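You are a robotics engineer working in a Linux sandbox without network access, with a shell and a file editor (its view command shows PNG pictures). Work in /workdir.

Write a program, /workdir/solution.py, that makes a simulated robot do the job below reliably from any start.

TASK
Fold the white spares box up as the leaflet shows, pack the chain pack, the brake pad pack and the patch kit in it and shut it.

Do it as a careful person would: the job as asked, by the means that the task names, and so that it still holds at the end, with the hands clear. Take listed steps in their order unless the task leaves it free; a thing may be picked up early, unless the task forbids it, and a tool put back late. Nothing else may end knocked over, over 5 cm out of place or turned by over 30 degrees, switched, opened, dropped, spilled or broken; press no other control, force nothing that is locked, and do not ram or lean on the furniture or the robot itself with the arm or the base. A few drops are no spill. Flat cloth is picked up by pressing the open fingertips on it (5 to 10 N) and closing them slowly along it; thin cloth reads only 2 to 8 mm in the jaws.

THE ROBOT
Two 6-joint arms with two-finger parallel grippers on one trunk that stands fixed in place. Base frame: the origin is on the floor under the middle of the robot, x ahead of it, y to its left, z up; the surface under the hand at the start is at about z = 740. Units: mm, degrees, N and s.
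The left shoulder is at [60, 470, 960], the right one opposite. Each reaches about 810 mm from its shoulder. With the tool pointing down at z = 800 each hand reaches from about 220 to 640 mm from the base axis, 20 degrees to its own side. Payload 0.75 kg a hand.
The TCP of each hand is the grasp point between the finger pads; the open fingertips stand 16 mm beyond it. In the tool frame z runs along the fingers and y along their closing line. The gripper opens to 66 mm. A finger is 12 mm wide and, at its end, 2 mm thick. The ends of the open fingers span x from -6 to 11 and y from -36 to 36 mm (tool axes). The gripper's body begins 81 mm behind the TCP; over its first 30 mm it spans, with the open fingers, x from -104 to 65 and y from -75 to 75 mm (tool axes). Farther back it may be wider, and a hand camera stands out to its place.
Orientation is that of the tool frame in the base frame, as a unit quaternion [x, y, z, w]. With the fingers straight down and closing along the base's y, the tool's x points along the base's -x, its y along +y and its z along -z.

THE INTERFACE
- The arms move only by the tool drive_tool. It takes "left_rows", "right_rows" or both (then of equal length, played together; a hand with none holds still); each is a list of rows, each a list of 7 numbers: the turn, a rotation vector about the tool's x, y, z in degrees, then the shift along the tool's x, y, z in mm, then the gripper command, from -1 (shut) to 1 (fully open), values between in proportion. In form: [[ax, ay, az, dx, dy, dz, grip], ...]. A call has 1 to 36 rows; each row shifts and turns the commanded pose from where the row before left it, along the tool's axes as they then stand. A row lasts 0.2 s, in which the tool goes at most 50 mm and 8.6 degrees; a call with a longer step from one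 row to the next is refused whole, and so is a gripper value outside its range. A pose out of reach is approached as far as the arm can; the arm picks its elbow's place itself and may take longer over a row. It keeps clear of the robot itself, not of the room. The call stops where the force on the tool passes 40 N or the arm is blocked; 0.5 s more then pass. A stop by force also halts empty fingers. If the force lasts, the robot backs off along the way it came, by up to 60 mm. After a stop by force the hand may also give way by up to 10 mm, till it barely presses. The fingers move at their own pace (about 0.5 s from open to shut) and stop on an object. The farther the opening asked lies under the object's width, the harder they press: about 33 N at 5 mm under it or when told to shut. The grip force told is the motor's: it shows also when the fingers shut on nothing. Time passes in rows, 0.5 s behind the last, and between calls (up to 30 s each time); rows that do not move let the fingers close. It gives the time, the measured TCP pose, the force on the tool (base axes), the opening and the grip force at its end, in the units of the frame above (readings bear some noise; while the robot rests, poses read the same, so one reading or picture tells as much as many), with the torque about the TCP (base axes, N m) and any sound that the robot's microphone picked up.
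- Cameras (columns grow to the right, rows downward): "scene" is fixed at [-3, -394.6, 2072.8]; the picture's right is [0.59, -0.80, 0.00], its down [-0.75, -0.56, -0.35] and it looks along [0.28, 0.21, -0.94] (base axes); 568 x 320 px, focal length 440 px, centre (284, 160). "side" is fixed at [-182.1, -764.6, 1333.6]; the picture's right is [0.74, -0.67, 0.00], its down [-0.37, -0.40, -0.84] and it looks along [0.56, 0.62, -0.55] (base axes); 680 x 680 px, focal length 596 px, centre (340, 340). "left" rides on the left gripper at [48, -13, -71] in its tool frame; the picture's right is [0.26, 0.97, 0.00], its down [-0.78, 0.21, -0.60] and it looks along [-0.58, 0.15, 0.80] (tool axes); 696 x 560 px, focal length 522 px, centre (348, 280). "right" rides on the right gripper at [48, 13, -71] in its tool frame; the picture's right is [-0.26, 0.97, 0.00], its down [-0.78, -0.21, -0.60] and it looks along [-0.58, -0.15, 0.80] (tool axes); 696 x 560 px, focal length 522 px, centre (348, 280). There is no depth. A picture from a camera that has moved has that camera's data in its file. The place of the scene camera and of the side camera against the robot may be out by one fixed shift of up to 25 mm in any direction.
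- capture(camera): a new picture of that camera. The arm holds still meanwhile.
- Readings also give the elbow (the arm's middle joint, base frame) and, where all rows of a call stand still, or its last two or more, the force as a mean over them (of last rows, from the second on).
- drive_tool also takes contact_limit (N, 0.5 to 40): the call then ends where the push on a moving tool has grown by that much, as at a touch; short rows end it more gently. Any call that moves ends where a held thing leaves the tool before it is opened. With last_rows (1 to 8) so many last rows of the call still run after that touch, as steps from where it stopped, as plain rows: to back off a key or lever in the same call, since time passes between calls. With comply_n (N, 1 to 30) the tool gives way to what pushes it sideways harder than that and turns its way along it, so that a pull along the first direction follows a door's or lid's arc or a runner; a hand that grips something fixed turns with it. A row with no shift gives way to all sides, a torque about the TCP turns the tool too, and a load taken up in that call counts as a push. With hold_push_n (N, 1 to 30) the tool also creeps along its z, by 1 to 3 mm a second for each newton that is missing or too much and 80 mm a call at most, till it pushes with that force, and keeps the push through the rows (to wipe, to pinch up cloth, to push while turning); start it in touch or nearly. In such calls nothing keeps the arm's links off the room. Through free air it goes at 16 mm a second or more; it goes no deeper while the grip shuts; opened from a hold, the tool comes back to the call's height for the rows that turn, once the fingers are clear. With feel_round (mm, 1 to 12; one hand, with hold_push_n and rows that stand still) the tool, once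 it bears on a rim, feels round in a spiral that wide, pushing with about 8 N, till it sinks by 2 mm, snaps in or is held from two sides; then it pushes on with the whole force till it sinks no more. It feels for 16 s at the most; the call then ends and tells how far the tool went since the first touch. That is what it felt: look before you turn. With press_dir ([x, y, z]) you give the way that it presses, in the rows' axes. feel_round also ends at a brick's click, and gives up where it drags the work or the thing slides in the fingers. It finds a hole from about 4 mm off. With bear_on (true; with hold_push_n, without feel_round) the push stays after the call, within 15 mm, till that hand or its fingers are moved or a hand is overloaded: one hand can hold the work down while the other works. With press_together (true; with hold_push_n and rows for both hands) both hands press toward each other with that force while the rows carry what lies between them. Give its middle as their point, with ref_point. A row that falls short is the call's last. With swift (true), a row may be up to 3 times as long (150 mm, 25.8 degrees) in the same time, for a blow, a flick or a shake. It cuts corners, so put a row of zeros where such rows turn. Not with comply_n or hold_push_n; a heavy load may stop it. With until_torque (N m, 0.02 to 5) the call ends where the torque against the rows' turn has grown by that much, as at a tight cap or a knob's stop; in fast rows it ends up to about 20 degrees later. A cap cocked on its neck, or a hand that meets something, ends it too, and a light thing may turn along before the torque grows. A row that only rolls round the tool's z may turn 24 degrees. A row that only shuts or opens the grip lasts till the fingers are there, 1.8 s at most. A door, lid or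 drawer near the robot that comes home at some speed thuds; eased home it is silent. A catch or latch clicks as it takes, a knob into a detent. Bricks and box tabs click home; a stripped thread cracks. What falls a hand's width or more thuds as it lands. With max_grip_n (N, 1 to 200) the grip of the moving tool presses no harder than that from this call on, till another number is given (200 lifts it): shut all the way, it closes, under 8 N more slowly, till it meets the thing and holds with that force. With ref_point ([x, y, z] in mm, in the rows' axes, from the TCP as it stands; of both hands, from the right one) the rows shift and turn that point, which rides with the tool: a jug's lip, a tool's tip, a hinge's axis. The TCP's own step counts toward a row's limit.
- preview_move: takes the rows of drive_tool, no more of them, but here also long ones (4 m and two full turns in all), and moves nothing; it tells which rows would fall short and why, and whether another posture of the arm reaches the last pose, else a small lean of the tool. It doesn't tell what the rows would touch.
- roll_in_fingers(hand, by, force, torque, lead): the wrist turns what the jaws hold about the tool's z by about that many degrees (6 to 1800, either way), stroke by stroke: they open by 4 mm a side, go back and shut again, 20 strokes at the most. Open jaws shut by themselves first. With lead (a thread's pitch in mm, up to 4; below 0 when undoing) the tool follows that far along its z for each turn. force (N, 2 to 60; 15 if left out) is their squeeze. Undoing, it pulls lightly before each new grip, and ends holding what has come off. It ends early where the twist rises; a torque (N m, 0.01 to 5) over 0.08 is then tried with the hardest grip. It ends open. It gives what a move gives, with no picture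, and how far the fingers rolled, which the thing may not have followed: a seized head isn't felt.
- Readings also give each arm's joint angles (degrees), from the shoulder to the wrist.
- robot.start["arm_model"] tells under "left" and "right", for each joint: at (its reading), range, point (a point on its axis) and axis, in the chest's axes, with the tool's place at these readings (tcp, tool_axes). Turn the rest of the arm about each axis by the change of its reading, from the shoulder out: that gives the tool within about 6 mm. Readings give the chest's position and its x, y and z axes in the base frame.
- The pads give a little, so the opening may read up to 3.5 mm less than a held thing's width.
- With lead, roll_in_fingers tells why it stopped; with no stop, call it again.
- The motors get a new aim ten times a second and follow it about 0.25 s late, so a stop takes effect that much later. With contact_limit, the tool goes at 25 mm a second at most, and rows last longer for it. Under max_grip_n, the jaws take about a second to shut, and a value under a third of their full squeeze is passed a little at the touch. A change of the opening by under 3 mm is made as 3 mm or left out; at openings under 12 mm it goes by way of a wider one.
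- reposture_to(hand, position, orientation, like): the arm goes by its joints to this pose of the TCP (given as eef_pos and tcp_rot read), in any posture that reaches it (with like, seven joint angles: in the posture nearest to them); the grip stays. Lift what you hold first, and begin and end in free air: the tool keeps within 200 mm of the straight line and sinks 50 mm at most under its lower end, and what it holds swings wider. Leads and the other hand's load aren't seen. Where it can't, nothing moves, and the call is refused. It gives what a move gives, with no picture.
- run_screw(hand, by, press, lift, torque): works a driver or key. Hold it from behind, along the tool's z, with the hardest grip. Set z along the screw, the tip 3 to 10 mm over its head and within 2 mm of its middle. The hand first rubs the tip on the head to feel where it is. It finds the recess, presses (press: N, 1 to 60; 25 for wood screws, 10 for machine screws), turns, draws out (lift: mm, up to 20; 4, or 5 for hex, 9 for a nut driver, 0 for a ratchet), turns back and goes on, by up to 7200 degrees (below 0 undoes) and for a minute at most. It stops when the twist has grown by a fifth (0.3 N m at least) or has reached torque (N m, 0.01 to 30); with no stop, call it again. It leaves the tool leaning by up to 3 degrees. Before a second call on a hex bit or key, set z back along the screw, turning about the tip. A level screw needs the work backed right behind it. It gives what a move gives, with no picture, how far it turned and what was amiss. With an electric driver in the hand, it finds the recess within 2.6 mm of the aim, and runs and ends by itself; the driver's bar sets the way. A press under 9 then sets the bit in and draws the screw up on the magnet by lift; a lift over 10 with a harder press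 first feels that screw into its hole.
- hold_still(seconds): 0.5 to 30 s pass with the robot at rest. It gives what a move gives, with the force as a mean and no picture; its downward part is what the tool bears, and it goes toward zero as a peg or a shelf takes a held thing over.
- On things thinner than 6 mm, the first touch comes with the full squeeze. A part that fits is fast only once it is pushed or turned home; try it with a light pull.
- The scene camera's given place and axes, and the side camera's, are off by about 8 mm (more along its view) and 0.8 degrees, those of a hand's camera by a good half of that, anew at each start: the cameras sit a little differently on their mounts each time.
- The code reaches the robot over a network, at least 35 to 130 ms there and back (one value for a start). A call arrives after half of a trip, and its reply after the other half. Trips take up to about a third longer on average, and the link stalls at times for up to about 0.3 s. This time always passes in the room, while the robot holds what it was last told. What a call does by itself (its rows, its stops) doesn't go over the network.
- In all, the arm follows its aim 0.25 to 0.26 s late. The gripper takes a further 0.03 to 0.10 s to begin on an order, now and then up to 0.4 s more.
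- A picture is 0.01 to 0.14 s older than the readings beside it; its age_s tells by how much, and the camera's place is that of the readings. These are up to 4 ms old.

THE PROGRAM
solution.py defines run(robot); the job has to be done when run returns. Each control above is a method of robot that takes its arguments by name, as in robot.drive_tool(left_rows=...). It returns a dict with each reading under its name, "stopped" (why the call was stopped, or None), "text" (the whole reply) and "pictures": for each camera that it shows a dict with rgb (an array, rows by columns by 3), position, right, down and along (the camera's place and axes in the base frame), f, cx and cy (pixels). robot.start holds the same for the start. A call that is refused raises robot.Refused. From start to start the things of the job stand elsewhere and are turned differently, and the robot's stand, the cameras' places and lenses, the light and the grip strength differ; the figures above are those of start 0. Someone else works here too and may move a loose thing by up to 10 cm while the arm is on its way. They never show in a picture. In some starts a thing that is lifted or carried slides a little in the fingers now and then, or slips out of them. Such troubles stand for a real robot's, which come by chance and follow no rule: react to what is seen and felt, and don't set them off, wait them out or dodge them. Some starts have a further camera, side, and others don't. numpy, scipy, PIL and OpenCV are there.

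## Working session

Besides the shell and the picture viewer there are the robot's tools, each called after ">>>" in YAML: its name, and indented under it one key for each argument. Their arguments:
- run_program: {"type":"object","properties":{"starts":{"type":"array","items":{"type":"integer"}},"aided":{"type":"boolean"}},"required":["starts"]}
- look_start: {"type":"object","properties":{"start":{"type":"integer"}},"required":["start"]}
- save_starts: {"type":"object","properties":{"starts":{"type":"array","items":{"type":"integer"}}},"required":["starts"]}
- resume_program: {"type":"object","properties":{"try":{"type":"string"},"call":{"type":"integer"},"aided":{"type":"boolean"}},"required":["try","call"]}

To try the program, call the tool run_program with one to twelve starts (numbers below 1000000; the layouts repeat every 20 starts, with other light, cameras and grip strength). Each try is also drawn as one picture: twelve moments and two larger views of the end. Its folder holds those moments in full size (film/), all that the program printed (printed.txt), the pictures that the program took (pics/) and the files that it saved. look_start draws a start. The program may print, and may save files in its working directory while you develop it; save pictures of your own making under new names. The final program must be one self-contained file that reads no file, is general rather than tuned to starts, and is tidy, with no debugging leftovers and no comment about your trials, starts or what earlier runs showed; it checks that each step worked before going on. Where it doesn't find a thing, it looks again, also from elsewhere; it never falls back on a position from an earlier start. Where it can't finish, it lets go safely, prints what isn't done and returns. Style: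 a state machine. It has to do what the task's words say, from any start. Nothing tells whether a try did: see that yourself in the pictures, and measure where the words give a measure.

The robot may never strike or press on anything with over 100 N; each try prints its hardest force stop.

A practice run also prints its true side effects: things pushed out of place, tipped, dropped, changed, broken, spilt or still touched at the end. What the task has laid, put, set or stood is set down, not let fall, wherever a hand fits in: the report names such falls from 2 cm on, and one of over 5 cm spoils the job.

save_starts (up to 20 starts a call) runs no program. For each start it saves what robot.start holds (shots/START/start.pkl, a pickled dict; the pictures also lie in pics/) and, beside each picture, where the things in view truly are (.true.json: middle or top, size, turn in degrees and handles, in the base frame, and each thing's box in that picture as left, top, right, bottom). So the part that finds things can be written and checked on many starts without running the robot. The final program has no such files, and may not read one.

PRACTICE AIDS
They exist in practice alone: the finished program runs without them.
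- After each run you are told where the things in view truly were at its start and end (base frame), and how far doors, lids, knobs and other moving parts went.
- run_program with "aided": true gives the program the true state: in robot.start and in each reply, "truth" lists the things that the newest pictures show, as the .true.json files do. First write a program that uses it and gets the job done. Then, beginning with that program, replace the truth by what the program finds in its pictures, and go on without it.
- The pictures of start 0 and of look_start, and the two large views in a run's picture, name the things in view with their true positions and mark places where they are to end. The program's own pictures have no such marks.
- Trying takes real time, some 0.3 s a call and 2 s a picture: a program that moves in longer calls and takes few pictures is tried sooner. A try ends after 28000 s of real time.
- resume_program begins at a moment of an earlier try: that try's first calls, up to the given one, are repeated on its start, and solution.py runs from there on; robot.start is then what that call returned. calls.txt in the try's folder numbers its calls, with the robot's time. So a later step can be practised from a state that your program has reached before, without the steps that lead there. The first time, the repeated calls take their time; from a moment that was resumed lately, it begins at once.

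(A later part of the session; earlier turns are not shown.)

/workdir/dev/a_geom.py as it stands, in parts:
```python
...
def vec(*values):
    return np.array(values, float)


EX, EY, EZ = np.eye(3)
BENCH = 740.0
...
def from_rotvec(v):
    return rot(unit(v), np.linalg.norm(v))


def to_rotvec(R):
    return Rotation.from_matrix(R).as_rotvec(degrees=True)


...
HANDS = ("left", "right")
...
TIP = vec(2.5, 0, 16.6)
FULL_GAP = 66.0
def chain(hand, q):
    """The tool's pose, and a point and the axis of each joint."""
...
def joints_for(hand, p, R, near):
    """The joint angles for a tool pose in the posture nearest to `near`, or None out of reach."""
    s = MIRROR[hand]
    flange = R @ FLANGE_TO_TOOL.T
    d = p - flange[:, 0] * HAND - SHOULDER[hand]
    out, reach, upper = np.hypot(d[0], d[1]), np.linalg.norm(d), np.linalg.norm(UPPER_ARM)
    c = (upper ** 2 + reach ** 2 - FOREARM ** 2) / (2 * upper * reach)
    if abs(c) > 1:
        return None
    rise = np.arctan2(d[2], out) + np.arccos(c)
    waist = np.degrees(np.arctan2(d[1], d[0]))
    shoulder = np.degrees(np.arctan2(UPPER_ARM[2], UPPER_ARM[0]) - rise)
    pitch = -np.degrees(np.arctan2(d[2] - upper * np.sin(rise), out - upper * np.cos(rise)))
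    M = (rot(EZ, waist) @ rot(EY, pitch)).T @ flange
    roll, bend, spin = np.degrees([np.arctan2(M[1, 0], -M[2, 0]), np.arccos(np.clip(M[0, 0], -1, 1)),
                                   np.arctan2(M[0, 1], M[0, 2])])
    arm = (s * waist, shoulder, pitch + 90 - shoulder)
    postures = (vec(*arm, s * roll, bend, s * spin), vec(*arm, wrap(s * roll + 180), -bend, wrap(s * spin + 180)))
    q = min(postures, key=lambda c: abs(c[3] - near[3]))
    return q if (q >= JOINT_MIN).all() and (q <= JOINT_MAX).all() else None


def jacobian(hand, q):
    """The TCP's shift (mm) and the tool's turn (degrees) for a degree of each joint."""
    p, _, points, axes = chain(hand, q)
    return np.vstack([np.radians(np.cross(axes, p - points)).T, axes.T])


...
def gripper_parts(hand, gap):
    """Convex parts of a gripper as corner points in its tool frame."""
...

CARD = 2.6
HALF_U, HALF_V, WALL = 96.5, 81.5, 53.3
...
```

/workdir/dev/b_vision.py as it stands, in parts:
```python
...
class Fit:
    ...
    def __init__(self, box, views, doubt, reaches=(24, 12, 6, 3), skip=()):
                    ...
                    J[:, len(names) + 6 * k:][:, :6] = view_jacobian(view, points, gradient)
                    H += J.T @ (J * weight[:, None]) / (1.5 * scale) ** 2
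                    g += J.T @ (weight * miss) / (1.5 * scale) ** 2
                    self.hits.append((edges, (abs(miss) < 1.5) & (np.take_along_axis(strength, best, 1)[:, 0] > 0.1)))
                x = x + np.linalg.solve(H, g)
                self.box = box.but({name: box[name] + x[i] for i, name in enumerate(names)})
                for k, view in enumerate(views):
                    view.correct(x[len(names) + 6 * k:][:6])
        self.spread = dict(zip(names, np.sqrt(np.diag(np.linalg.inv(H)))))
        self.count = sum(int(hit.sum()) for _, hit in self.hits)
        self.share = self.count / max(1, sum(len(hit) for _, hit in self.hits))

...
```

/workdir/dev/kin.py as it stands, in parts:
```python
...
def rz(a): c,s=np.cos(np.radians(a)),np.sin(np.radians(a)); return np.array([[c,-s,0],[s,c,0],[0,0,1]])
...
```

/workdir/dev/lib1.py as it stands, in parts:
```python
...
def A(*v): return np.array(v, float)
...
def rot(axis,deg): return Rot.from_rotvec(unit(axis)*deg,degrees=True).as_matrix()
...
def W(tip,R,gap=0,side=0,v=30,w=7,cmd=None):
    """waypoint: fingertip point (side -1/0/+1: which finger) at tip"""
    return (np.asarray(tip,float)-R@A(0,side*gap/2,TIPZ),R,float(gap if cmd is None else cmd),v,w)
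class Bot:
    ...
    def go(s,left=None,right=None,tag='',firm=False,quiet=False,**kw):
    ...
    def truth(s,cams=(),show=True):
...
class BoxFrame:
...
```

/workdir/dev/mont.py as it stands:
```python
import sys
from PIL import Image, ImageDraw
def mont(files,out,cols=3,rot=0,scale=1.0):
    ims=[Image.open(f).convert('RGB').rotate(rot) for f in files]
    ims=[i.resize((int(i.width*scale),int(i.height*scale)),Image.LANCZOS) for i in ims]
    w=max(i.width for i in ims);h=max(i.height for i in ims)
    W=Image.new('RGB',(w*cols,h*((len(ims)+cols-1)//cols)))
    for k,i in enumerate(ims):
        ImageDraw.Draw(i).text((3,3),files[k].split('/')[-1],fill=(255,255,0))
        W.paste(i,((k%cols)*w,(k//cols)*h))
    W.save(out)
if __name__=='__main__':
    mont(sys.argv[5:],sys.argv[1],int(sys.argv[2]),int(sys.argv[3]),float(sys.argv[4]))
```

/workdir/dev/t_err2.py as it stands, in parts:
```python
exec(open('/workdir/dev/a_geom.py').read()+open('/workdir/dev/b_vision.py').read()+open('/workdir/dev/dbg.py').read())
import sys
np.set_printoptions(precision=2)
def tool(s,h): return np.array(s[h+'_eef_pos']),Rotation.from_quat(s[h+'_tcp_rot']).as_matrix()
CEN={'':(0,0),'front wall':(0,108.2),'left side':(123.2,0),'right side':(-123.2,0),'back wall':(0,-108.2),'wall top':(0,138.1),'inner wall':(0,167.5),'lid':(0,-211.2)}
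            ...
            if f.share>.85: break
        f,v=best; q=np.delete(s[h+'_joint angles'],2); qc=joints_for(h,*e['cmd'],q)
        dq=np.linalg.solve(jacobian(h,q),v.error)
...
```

>>> resume_program:
  try: "019_start0"
  call: 38
  aided: true

```text
start 0: the program ran to its end; ended at 116 s after 31 calls; force stops 0; side effects: none; picture: runs/020_start0/film.png
truly, at the start (base frame, mm): white spares box middle [374.0, -262.0, 741.0], turned -176.0 degrees; chain pack middle [496.0, 101.0, 759.0], turned -104.0 degrees; white spares box inside top [374.0, -264.0, 743.0], turned -176.0 degrees; brake pad pack middle [411.0, 125.0, 758.0], turned -108.0 degrees; patch kit middle [329.0, 148.0, 758.0], turned -111.0 degrees; spares board middle [411.0, 125.0, 744.0], turned -106.0 degrees; white spares box front wall middle [367.0, -154.0, 741.0], turned to -0.0 degrees (shut 90.0, open 0.0); white spares box left side middle [497.0, -254.0, 741.0], turned to 0.0 degrees (shut 90.0, open 0.0); white spares box back wall middle [381.0, -370.0, 741.0], turned to -0.0 degrees (shut 90.0, open 0.0); white spares box right side middle [251.0, -271.0, 741.0], turned to 0.0 degrees (shut 90.0, open 0.0); white spares box wall top middle [365.0, -124.0, 741.0], turned to -0.0 degrees (shut 90.0, open 0.0); white spares box inner wall middle [363.0, -95.0, 741.0], turned to -0.0 degrees (shut 90.0, open 0.0); white spares box left front ear middle [489.0, -146.0, 741.0], turned to -0.0 degrees (shut 90.0, open 0.0); white spares box left back ear middle [504.0, -361.0, 741.0], turned to 0.0 degrees (shut 90.0, open 0.0); white spares box right front ear middle [244.0, -163.0, 741.0], turned to -0.0 degrees (shut 90.0, open 0.0); white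 spares box right back ear middle [259.0, -378.0, 741.0], turned to 0.0 degrees (shut 90.0, open 0.0)
truly, at the end (base frame, mm): white spares box middle [335.0, -260.0, 742.0], turned -174.0 degrees; chain pack middle [496.0, 101.0, 759.0], turned -104.0 degrees; white spares box inside top [335.0, -262.0, 743.0], turned -174.0 degrees; brake pad pack middle [411.0, 125.0, 758.0], turned -108.0 degrees; patch kit middle [329.0, 148.0, 758.0], turned -111.0 degrees; white spares box left side middle [454.0, -248.0, 754.0], turned to 27.4 degrees (shut 90.0, open 0.0); white spares box left back ear middle [465.0, -355.0, 754.0], turned to 0.0 degrees (shut 90.0, open 0.0); white spares box left front ear middle [443.0, -141.0, 754.0], turned to 0.0 degrees (shut 90.0, open 0.0); white spares box back wall middle [346.0, -368.0, 741.0], turned to -0.0 degrees (shut 90.0, open 0.0); white spares box front wall middle [324.0, -152.0, 742.0], turned to 0.0 degrees (shut 90.0, open 0.0); white spares box wall top middle [321.0, -122.0, 742.0], turned to -0.0 degrees (shut 90.0, open 0.0); white spares box left lid wing middle [468.0, -462.0, 742.0], turned to 0.0 degrees (shut 90.0, open 0.0); box leaflet middle [695.0, -226.0, 873.0], turned -89.0 degrees; white spares box inner wall middle [318.0, -93.0, 742.0], turned to -0.0 degrees (shut 90.0, open 0.0); white spares box lid middle [356.0, -470.0, 741.0], turned to 0.0 degrees (shut 90.0, open 0.0); spares board middle [411.0, 125.0, 744.0], turned -106.0 degrees
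truly, parts that move: white spares box front wall turns from 90 (shut) to 0 (open) degrees: -0 at the start, -0 to 0.1 on the way, 0 at the end; white spares box left side turns from 90 (shut) to 0 (open) degrees: 0 at the start, 0 to 61.4 on the way, 27.4 at the end; white spares box back wall turns from 90 (shut) to 0 (open) degrees: -0 at the start, -0 to -0 on the way, -0 at the end; white spares box right side turns from 90 (shut) to 0 (open) degrees: 0 at the start, 0 to 0.1 on the way, 0.1 at the end; white spares box wall top turns from 90 (shut) to 0 (open) degrees: -0 at the start, -0 to -0 on the way, -0 at the end; white spares box inner wall turns from 90 (shut) to 0 (open) degrees: -0 at the start, -0 to -0 on the way, -0 at the end; white spares box left front ear turns from 90 (shut) to 0 (open) degrees: -0 at the start, -0 to -0 on the way, 0 at the end; white spares box left back ear turns from 90 (shut) to 0 (open) degrees: 0 at the start, 0 to 0 on the way, 0 at the end
   BOX [345.0, -264.0, 742.0] -175.0 0 {'left side': 13.1}
13.1/g66/N0/Fx-8/Fz12/T0.44/x345 14.8/g48/N18/Fx-3/Fz13/T0.44/x344 28.5/g40/N19/Fx6/Fz10/T0.34/x343 37.6/g38/N18/Fx6/Fz12/T0.39/x342 45.3/g38/N18/Fx7/Fz12/T0.34/x342 53.4/g38/N17/Fx2/Fz16/T0.42/x342 61.4/g38/N17/Fx-3/Fz19/T0.55/x342 26.9/g65/N0/Fx-2/Fz7/T0.14/x339 26.9/g66/N0/Fx3/Fz-3/T0.00/x338 26.9/g66/N0/Fx2/Fz-1/T-0.02/x338
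   BOX [338.0, -263.0, 742.0] -175.0 0 {'left side': 26.9}
26.9/g66/N0/Fx-8/Fz13/T0.47/x338 26.9/g55/N3/Fx-2/Fz15/T0.69/x343 28.2/g49/N4/Fx2/Fz12/T0.43/x342 29.4/g45/N9/Fx5/Fz10/T0.38/x340 34.5/g38/N12/Fx7/Fz10/T0.26/x340 40.0/g31/N16/Fx9/Fz13/T0.35/x339 46.8/g25/N31/Fx6/Fz21/T0.54/x339 50.5/g22/N29/Fx8/Fz21/T0.50/x339 31.1/g41/N2/Fx5/Fz5/T0.11/x322 27.4/g66/N1/Fx-8/Fz7/T0.21/x335 27.4/g66/N0/Fx0/Fz-2/T-0.03/x335 27.4/g66/N0/Fx1/Fz-2/T-0.03/x335
   BOX [335.0, -260.0, 742.0] -174.0 0 {'left side': 27.4}
```

```bash
cd /workdir/dev; tail -1 ../runs/020_start0/calls.txt | cut -c1-200; cat > e7.py <<'EOF'
def run(robot):
    b=Bot(robot); B=BoxFrame(b.truth(['right']))
    def R(phi): return rot(B.v,-phi)@B.R@rz(90)@DOWN
    def st(p,**kw):
        b.go(right=p,quiet=True,**kw); T=b.truth(show=False); L=b.last
        s.append(f"{T['left side']['now']}/g{L['right_finger_gap']:.0f}/N{L['right_grip_force']:.0f}/Fx{L['right_wrist_force'][0]:.0f}/Fz{L['right_wrist_force'][2]:.0f}/T{L['right_wrist_torque'][1]:.2f}/x{T['']['centre'][0]:.0f}/t{T['']['tilt']}")
        return T['left side']['now']
    c=lambda a:np.cos(np.radians(a)); n=lambda a:np.sin(np.radians(a))
    def P(phi,r,dz=0): return B(96.5+r*c(phi),0,1.5+r*n(phi)+dz)
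    s=[]; robot_cam=lambda:robot.capture(camera='side')
    tip=P(27,24)+R(-30)@A(0,-11,0)
    b.go(right=W(tip-R(-30)[:,2]*50,R(-30),40),quiet=True); b.truth(['right'],show=False)
    st(W(tip,R(-30),40,v=8),max_grip_n=200)
    st([W(P(27,24)+R(-30)@A(0,-11,0),R(-30),22)]+[W(P(27+33*t,24-2*t,-3*t)+R(-30)@A(0,-10*(1-t),0),R(-30),20*(1-t)) for t in np.arange(1,9)/8])
    st([W(P(60,22,-3),R(-30),0)]*2)
    for phi in (75,90,105,120,135,142,120,100,80,70):
        p0=60 if phi==75 else last
        st([W(P(a,22,-4),R(a-90),0,w=4) for a in np.linspace(p0,phi,5)[1:]]); last=phi
        if phi==142: b.truth(['side','right'],show=False)
    st([W(P(70,22,0),R(-20),30)]*2)
    st(W(P(70,80,0),R(-20),30))
    print(*s)
EOF
cat kin.py lib1.py e7.py > ../solution.py
```

```text
69 116.4 s drive_tool
```

>>> resume_program:
  try: "020_start0"
  call: 69
  aided: true

```text
start 0: the program ran to its end; ended at 142 s after 20 calls; force stops 0; side effects: none; picture: runs/021_start0/film.png
truly, at the start (base frame, mm): white spares box middle [374.0, -262.0, 741.0], turned -176.0 degrees; chain pack middle [496.0, 101.0, 759.0], turned -104.0 degrees; white spares box inside top [374.0, -264.0, 743.0], turned -176.0 degrees; brake pad pack middle [411.0, 125.0, 758.0], turned -108.0 degrees; patch kit middle [329.0, 148.0, 758.0], turned -111.0 degrees; spares board middle [411.0, 125.0, 744.0], turned -106.0 degrees; white spares box front wall middle [367.0, -154.0, 741.0], turned to -0.0 degrees (shut 90.0, open 0.0); white spares box left side middle [497.0, -254.0, 741.0], turned to 0.0 degrees (shut 90.0, open 0.0); white spares box back wall middle [381.0, -370.0, 741.0], turned to -0.0 degrees (shut 90.0, open 0.0); white spares box right side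 middle [251.0, -271.0, 741.0], turned to 0.0 degrees (shut 90.0, open 0.0); white spares box wall top middle [365.0, -124.0, 741.0], turned to -0.0 degrees (shut 90.0, open 0.0); white spares box inner wall middle [363.0, -95.0, 741.0], turned to -0.0 degrees (shut 90.0, open 0.0); white spares box left front ear middle [489.0, -146.0, 741.0], turned to -0.0 degrees (shut 90.0, open 0.0); white spares box left back ear middle [504.0, -361.0, 741.0], turned to 0.0 degrees (shut 90.0, open 0.0); white spares box right front ear middle [244.0, -163.0, 741.0], turned to -0.0 degrees (shut 90.0, open 0.0); white spares box right back ear middle [259.0, -378.0, 741.0], turned to 0.0 degrees (shut 90.0, open 0.0)
truly, at the end (base frame, mm): white spares box middle [343.0, -257.0, 742.0], turned -174.0 degrees; chain pack middle [496.0, 101.0, 759.0], turned -104.0 degrees; white spares box inside top [343.0, -259.0, 743.0], turned -174.0 degrees; brake pad pack middle [411.0, 125.0, 758.0], turned -108.0 degrees; patch kit middle [329.0, 148.0, 758.0], turned -111.0 degrees; white spares box left side middle [447.0, -247.0, 767.0], turned to 73.1 degrees (shut 90.0, open 0.0); white spares box left back ear middle [458.0, -354.0, 767.0], turned to -1.2 degrees (shut 90.0, open 0.0); white spares box left front ear middle [437.0, -140.0, 767.0], turned to -1.2 degrees (shut 90.0, open 0.0); white spares box back wall middle [354.0, -365.0, 742.0], turned to 0.0 degrees (shut 90.0, open 0.0); white spares box front wall middle [333.0, -149.0, 742.0], turned to 0.2 degrees (shut 90.0, open 0.0); white spares box wall top middle [330.0, -119.0, 742.0], turned to -0.0 degrees (shut 90.0, open 0.0); box leaflet middle [695.0, -226.0, 873.0], turned -89.0 degrees; white spares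 box inner wall middle [327.0, -90.0, 742.0], turned to -0.0 degrees (shut 90.0, open 0.0); white spares box left lid wing middle [476.0, -460.0, 742.0], turned to 0.0 degrees (shut 90.0, open 0.0); spares board middle [411.0, 125.0, 744.0], turned -106.0 degrees; white spares box lid middle [364.0, -467.0, 742.0], turned to -0.0 degrees (shut 90.0, open 0.0)
truly, parts that move: white spares box front wall turns from 90 (shut) to 0 (open) degrees: -0 at the start, -0 to 0.2 on the way, 0.2 at the end; white spares box left side turns from 90 (shut) to 0 (open) degrees: 0 at the start, 0 to 140.4 on the way, 73.1 at the end; white spares box back wall turns from 90 (shut) to 0 (open) degrees: -0 at the start, -0 to -0 on the way, 0 at the end; white spares box right side turns from 90 (shut) to 0 (open) degrees: 0 at the start, 0 to 0.1 on the way, 0.1 at the end; white spares box wall top turns from 90 (shut) to 0 (open) degrees: -0 at the start, -0 to -0 on the way, -0 at the end; white spares box inner wall turns from 90 (shut) to 0 (open) degrees: -0 at the start, -0 to -0 on the way, -0 at the end; white spares box left front ear turns from 90 (shut) to 0 (open) degrees: -0 at the start, -7 to -0 on the way, -1.2 at the end; white spares box left back ear turns from 90 (shut) to 0 (open) degrees: 0 at the start, -7 to 0 on the way, -1.2 at the end
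   BOX [335.0, -260.0, 742.0] -174.0 0 {'left side': 27.4}
27.4/g40/N0/Fx10/Fz-2/T0.01/x335/t0 55.2/g3/N33/Fx6/Fz6/T0.28/x333/t0 55.8/g2/N33/Fx5/Fz6/T0.27/x333/t0 69.8/g3/N33/Fx2/Fz8/T0.57/x333/t0 85.3/g3/N33/Fx-1/Fz10/T0.46/x336/t0 105.3/g2/N33/Fx0/Fz9/T0.22/x343/t0 121.1/g2/N33/Fx1/Fz4/T0.07/x345/t0 136.1/g2/N33/Fx-2/Fz10/T0.08/x347/t0 140.2/g2/N33/Fx-1/Fz10/T0.29/x347/t0 122.5/g2/N33/Fx0/Fz2/T-0.07/x348/t0 103.3/g2/N33/Fx-3/Fz11/T-0.18/x347/t0 83.8/g2/N32/Fx0/Fz10/T-0.18/x346/t0 73.1/g2/N33/Fx-0/Fz11/T-0.07/x343/t0 73.1/g30/N0/Fx5/Fz-3/T-0.08/x343/t0 73.1/g30/N0/Fx1/Fz-3/T-0.01/x343/t0
```

```bash
cd /workdir/dev
sed -i 's/^CARD = 2.6/CARD = 3.0/' a_geom.py
cat > c_motion.py <<'EOF'


# ---------------------------------------------------------------- moving the arms

STIFFNESS = vec(0.75, 4.6, 3.96, 0.18, 0.65, 0.18)          # N m for a degree of each joint
LAG_MIDDLE = vec(0.04, -0.33, 0.52, 0.05, -0.4, 0.2)        # degrees by which a joint trails its command
LAG_BAND = vec(0.31, 0.67, 0.48, 0.35, 0.3, 0.3)            # and how far friction moves that either way
STAND_X, STAND_TOP = 176.0, 848.0                           # the robot's own stand, with a margin
NO_PUSH = np.zeros(3)


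class Setback(Exception):
    """A step went wrong in a way that a new look and a new try may mend."""


class Pose:
    """A gripper pose, given by the place of one fingertip (finger -1 or 1) or of the point between them (0).

    `push` is the force that this point is to exert, `grip` the opening asked for where it isn't `gap`,
    and `pace` the millimetres of a row on the way here.
    """

    def __init__(self, tip, R, gap, finger=0, push=NO_PUSH, grip=None, pace=25.0):
        lever = R @ (TIP + EY * finger * gap / 2)
        self.tcp, self.R, self.gap, self.pace = tip - lever, R, gap, pace
        self.wrench = np.r_[push, np.cross(lever, push)]
        self.grip = gap if grip is None else grip
        self.sudden = grip is not None

    def tip(self, finger=0):
        return self.tcp + self.R @ (TIP + EY * finger * self.gap / 2)

    def shifted(self, shift, pace=25.0):
        return Pose(self.tip() + shift, self.R, self.gap, grip=self.grip if self.sudden else None, pace=pace)

    def rows_from(self, start):
        turn = np.linalg.norm(to_rotvec(start.R.T @ self.R))
        return max(1, int(np.ceil(max(np.linalg.norm(self.tcp - start.tcp) / self.pace, turn / min(self.pace / 2, 6.5),
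                                      np.linalg.norm((self.wrench - start.wrench)[:3]) / 6) - 1e-6)))

    def steps_from(self, start, count):
        turn = to_rotvec(start.R.T @ self.R)
        for t in np.arange(1, count + 1) / count:
            yield (start.tcp + (self.tcp - start.tcp) * t, start.R @ from_rotvec(turn * t),
                   start.wrench + (self.wrench - start.wrench) * t,
                   self.grip if self.sudden or start.sudden else start.grip + (self.grip - start.grip) * t)


class Arm:
    """One arm: what it reads, where it truly is and what it has been told."""

    def __init__(self, hand, readings):
        self.hand = hand
        self.calibration, self.correction, self.bias = np.zeros((3, 6))
        self.read(readings)
        self.restart()

    def read(self, readings):
        hand = self.hand
        self.read_pose = vec(*readings[hand + "_eef_pos"]), Rotation.from_quat(readings[hand + "_tcp_rot"]).as_matrix()
        self.read_q = np.delete(vec(*readings[hand + "_joint angles"]), 2)
        self.gap, self.squeeze = readings[hand + "_finger_gap"], readings[hand + "_grip_force"]
        self.force = vec(*readings[hand + "_wrist_force"])

    def restart(self):
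        """Takes the command to be where the arm stands, as it is at the start and after a stop."""
        self.told = self.read_pose
        self.aim, self.lag, self.bias = self.pose(), -LAG_MIDDLE, np.zeros(6)

    @property
    def q(self):
        return self.read_q + self.calibration + self.correction

    def pose(self):
        p, R = chain(self.hand, self.q)[:2]
        return Pose(p + R @ TIP, R, self.gap)

    def follow(self, poses, q=None):
        """The joint angles along these poses, or None where the arm can't go through them smoothly."""
        path = []
        for pose in poses:
            q = joints_for(self.hand, pose.tcp, pose.R, path[-1] if path else np.zeros(6) if q is None else q)
            if q is None or (path and abs(q - path[-1]).max() > 100):
                return None
            parts = np.vstack(gripper_parts(self.hand, pose.gap)[4:]) @ pose.R.T + pose.tcp
            if parts[:, 2].min() < BENCH + 4 or ((parts[:, 0] < STAND_X) & (parts[:, 2] < STAND_TOP)).any():
                return None
            path.append(q)
        return np.array(path)

    def rows(self, steps, touching):
        """Rows of drive_tool for these steps, allowing for the joints' offsets, friction and give."""
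        offset = self.calibration + self.correction
        q, lag, (p, R), rows = self.q, self.lag, self.told, []
        moved = np.zeros(6)
        for tcp, axes, wrench, grip in steps:
            goal = joints_for(self.hand, tcp, axes, q)
            if goal is None:
                raise Setback("a pose is out of reach")
            change = goal - q
            moved = np.where(change * moved > 0, moved, 0) + change
            lag = np.zeros(6) if touching else np.clip(lag + 4 * change, -LAG_BAND, LAG_BAND)
            give = jacobian(self.hand, goal).T @ (wrench * np.repeat((np.degrees(1), 1), 3)) / 1000 / STIFFNESS
            q = goal
            told_q = goal - offset + LAG_MIDDLE + self.bias + lag + give
            to_p, to_R = chain(self.hand, told_q)[:2]
            turn, shift = to_rotvec(R.T @ to_R), R.T @ (to_p - p)
            turn, shift = (a * min(1, most / max(np.linalg.norm(a), 1e-9)) for a, most in ((turn, 8.5), (shift, 49)))
            rows.append([float(a) for a in (*turn, *shift, np.clip(2 * grip / FULL_GAP - 1, -1, 1))])
            p, R = p + R @ shift, R @ from_rotvec(turn)
        return rows, ((p, R), told_q, lag, moved)

    def settle(self, plan, touching):
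        """Notes what was told, and learns from where the arm came to rest in free air."""
        self.told, told_q, self.lag, moved = plan
        if not touching:
            lag = told_q - self.read_q - LAG_MIDDLE - self.bias
            surprise = np.where(abs(moved) > 1.0, 0.7 * (lag - self.lag), lag - lag.clip(-LAG_BAND, LAG_BAND))
            bias = np.clip(self.bias + surprise, -1.5, 1.5)
            self.lag, self.bias = np.clip(lag + self.bias - bias, -LAG_BAND, LAG_BAND), bias


class Body:
    """Both arms, and the calls that move them."""

    def __init__(self, robot):
        self.robot = robot
        self.arms = {hand: Arm(hand, robot.start) for hand in HANDS}
        self.heard = ""

    def note(self, reply):
        for arm in self.arms.values():
            arm.read(reply)
        self.heard += " ".join(line for line in reply["text"].split("\n") if "sound" in line)

    def play(self, steps, aims, touching, options):
        plans = {hand: self.arms[hand].rows(steps[hand], touching) for hand in steps}
        for first in range(0, len(next(iter(steps.values()))), 36):
            reply = self.robot.drive_tool(**{hand + "_rows": plan[0][first:first + 36] for hand, plan in plans.items()},
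                                          **options)
            self.note(reply)
            if reply["stopped"] or "out of reach" in reply["text"]:
                for hand in steps:
                    self.arms[hand].restart()
                raise Setback(reply["stopped"] or "a pose is out of reach")
        for hand, (_, plan) in plans.items():
            self.arms[hand].settle(plan, touching)
            self.arms[hand].aim = aims[hand]

    def together(self, paths, touching=False, **options):
        """Moves the hands straight from pose to pose, in step."""
        steps, aims = {hand: [] for hand in paths}, {hand: self.arms[hand].aim for hand in paths}
        for poses in zip(*paths.values()):
            count = max(pose.rows_from(aims[hand]) for hand, pose in zip(paths, poses))
            for hand, pose in zip(paths, poses):
                steps[hand] += pose.steps_from(aims[hand], count)
                aims[hand] = pose
        self.play(steps, aims, touching, options)

    def move(self, hand, *poses, **options):
        self.together({hand: poses}, **options)

    def work(self, hand, *poses, **options):
        """Moves in touch with something."""
        self.together({hand: poses}, touching=True, **options)

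    def travel(self, hand, pose, height, q=None):
        """Goes to a pose by way of a height, turning the joints evenly in between."""
        arm = self.arms[hand]
        start, end = (p.shifted(EZ * max(0, height - p.tip()[2]), 35) for p in (arm.aim, pose))
        q0, q1 = arm.follow([start], arm.q), arm.follow([end], q)
        if q0 is None or q1 is None:
            raise Setback("a pose is out of reach")
        way = [arm.aim, start]
        for t in np.linspace(0, 1, 2 + int(abs(q1 - q0).max() / 5))[1:]:
            p, R = chain(hand, (q0 + (q1 - q0) * t)[0])[:2]
            tip = p + R @ TIP
            way.append(Pose(np.r_[tip[:2], max(tip[2], height)], R, pose.gap, grip=pose.grip, pace=40))
        self.move(hand, *way[1:], pose)
EOF
python3 - <<'EOF'
import re
s=open('/workdir/dev/b_vision.py').read()
s=s.replace("        self.spread = dict(zip(names, np.sqrt(np.diag(np.linalg.inv(H)))))\n","        self.covariance = np.linalg.inv(H)\n        self.spread = dict(zip(names, np.sqrt(np.diag(self.covariance))))\n")
open('/workdir/dev/b_vision.py','w').write(s)
EOF
cat e4.py; cat t_err3.py | head -30; python3 - <<'EOF'
import pickle
d=pickle.load(open('/workdir/shots/3/start.pkl','rb')); print([k for k in d]); print(d['text'][:900]); print({k:(v if k!='rgb' else v.shape) for k,v in d['pictures']['scene'].items()})
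EOF
```

```text
def run(robot):
    b=Bot(robot); B=BoxFrame(b.truth()); log=[]
    def cap(h,tag=''):
        r=robot.capture(camera=h)
        log.append(dict(h=h,tag=tag,pic=r['pictures'][h],truth=r['truth'],cmd=b.cmd[h],des=b.des[h],state={k:v for k,v in b.last.items() if k not in('pictures','truth','arm_model')}))
    for h in HANDS: cap(h,'start')
    b.go(left=W([380,150,980],DOWN,66),quiet=True)
    def R(yaw,tx=0,ty=0): return rz(yaw)@DOWN@rx(tx)@ry(ty)
    for u,v,w,r in ((0,0,200,R(0)),(-30,60,120,R(0)),(90,60,60,R(90)),(90,60,50,R(90,25)),(90,60,50,R(90,-25)),(60,60,60,R(60,0,25)),(60,60,60,R(60,0,-25)),
                    (-60,70,60,R(0)),(-70,-100,60,R(-90)),(0,-200,120,R(-60)),(80,-120,70,R(0)),(0,-150,200,R(140,0,0)),(90,60,60,R(90))):
        try: b.go(right=W(B(u,v,w),r,66,v=45,w=8),quiet=True); cap('right')
        except RuntimeError as e: print(e)
    for w in (20,0,-6,-12,20):
        b.go(right=W(B(90,60,w),R(90,8),66,v=10),quiet=True,firm=True); cap('right',f'press{w}')
    b.go(right=[W(B(0,0,150),R(45),66),W([330,-450,950],R(0),66)],quiet=True)
    for u,v,w,t,s in ((0,200,150,10,0),(0,160,80,30,0),(50,150,60,35,20),(-60,150,60,30,-40),(0,130,60,35,70),(0,120,30,38,0),(0,120,0,38,0),(0,120,-15,38,0),(0,120,-30,38,0),(0,120,30,38,0)):
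        try: b.go(left=W(B(u,v,w),radial('left',B(u,v),t,s),66,v=45 if w>0 else 10,w=8),quiet=True,firm=w<=0); cap('left',f'w{w}')
        except RuntimeError as e: print(e)
    pickle.dump(log,open('log.pkl','wb'))
exec(open('/workdir/dev/a_geom.py').read()); import pickle
np.set_printoptions(suppress=True,precision=2,linewidth=200)
D=pickle.load(open('/workdir/tmp/err.pkl','rb'))
Wt=np.r_[1,1,1,3,3,3.]
for run,rows in D.items():
  for h in HANDS:
    r=[x for x in rows if x['h']==h and x['share']>.85 and x['count']>40]
    for mode in ('off','off+mount','off+mount+tau'):
        A=[];y=[]
        for x in r:
            J=jacobian(h,x['q']); R=chain(h,x['q'])[1]; M=np.zeros((6,6)); M[:3,:3]=R; M[3:,3:]=R
            cols=[J]+([M] if 'mount' in mode else [])+([J*np.tanh(x['tau']/vec(.3,.5,.5,.1,.3,.05))] if 'tau' in mode else [])
            A.append(np.hstack(cols)*Wt[:,None]); y.append(x['err']*Wt)
        A=np.vstack(A);y=np.concatenate(y); pr=np.r_[[2]*6,[1.5]*3,[.5]*3,[.5]*6][:A.shape[1]]
        c=np.linalg.solve(A.T@A+np.diag(pr**-2.),A.T@y); res=(y-A@c).reshape(-1,6)/Wt
        print(run[4:],h[0],len(r),mode,'res',res.std(0),'c',c[:6],c[6:12] if len(c)>6 else '',c[12:] if len(c)>12 else '')
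# stiffness
R=[x for rows in D.values() for x in rows if x['tag']!='start']
for i in range(6):
    X=np.array([(x['qc']-x['q'])[i] for x in R]); Y=np.array([x['tau'][i] for x in R])
    G=np.array([[np.cross(c-pts[i],EZ)@ax[i]/1000 for c in (pts[2],pts[3],tcp)] for x in R for tcp,_,pts,ax in [chain(x['h'],x['q'])]])
    Am=np.column_stack([X,np.ones(len(X))]+([G[:,k] for k in range(3) if k>=(0,0,1,2,2,9)[i]] if i else []))
    c=np.linalg.lstsq(Am,Y,rcond=None)[0]; print(i,c,'rms',np.std(Y-Am@c).round(3),'tau',np.percentile(Y,[10,25,75,90]),'lag',np.percentile(X,[10,25,75,90]))
['stopped', 'text', 'time_s', 'left_eef_pos', 'left_tcp_rot', 'left_wrist_force', 'left_wrist_torque', 'left_finger_gap', 'left_grip_force', 'left_joint angles', 'left_elbow', 'right_eef_pos', 'right_tcp_rot', 'right_wrist_force', 'right_wrist_torque', 'right_finger_gap', 'right_grip_force', 'right_joint angles', 'right_elbow', 'chest position', 'chest axes', 'pictures', 'arm_model']
time_s: 0.0
left_eef_pos: [345.7, 71.9, 982.4]
left_tcp_rot: [0.002, 1.0, 0.009, -0.007]
left_wrist_force: [0.9, 0.4, 0.0]
left_wrist_torque: [0.03, -0.02, -0.04]
left_finger_gap: 66.1
left_grip_force: 0.0
left_joint angles: [54.3, 28.4, 0.0, 64.1, 0.1, 88.8, 54.1]
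left_elbow: [174.0, 311.0, 1195.0]
right_eef_pos: [355.7, -219.5, 1061.9]
right_tcp_rot: [-0.002, 1.0, -0.006, -0.008]
right_wrist_force: [0.5, 0.9, -0.6]
right_wrist_torque: [0.01, -0.04, 0.01]
right_finger_gap: 66.1
right_grip_force: 0.0
right_joint angles: [40.2, 6.1, 0.0, 82.0, 0.1, 93.0, 40.0]
right_elbow: [130.1, -411.2, 1252.0]
chest position: [0.0, -0.0, 960.0]
chest axes: [[1.0, 0.0004, 0.0], [-0.0004, 1.0, 0.0], [0.0, 0.0, 1.0]]
{'position': array([ 426.4, -305.7, 1757. ]), 'right': array([0.9283, 0.3718, 0.    ]), 'down': array([ 0.3646, -0.9104, -0.1955]), 'along': array([-0.0727,  0.1815, -0.9807]), 'f': 281.2, 'cx': 284.0, 'cy': 160.0, 'age_s': 0.106, 'rgb': (320, 568, 3)}
```

```bash
cd /workdir/dev; python3 mont.py /workdir/tmp/m.png 4 0 0.5 $(for i in 1 2 3 4 5 6 7 8 9 10 11 12 13 14 15 16 17 18 19 0; do ls /workdir/shots/$i/pics/*scene.png; done) && python3 -c "
from PIL import Image; print(Image.open('/workdir/tmp/m.png').size)"
```

```text
(1136, 800)
```

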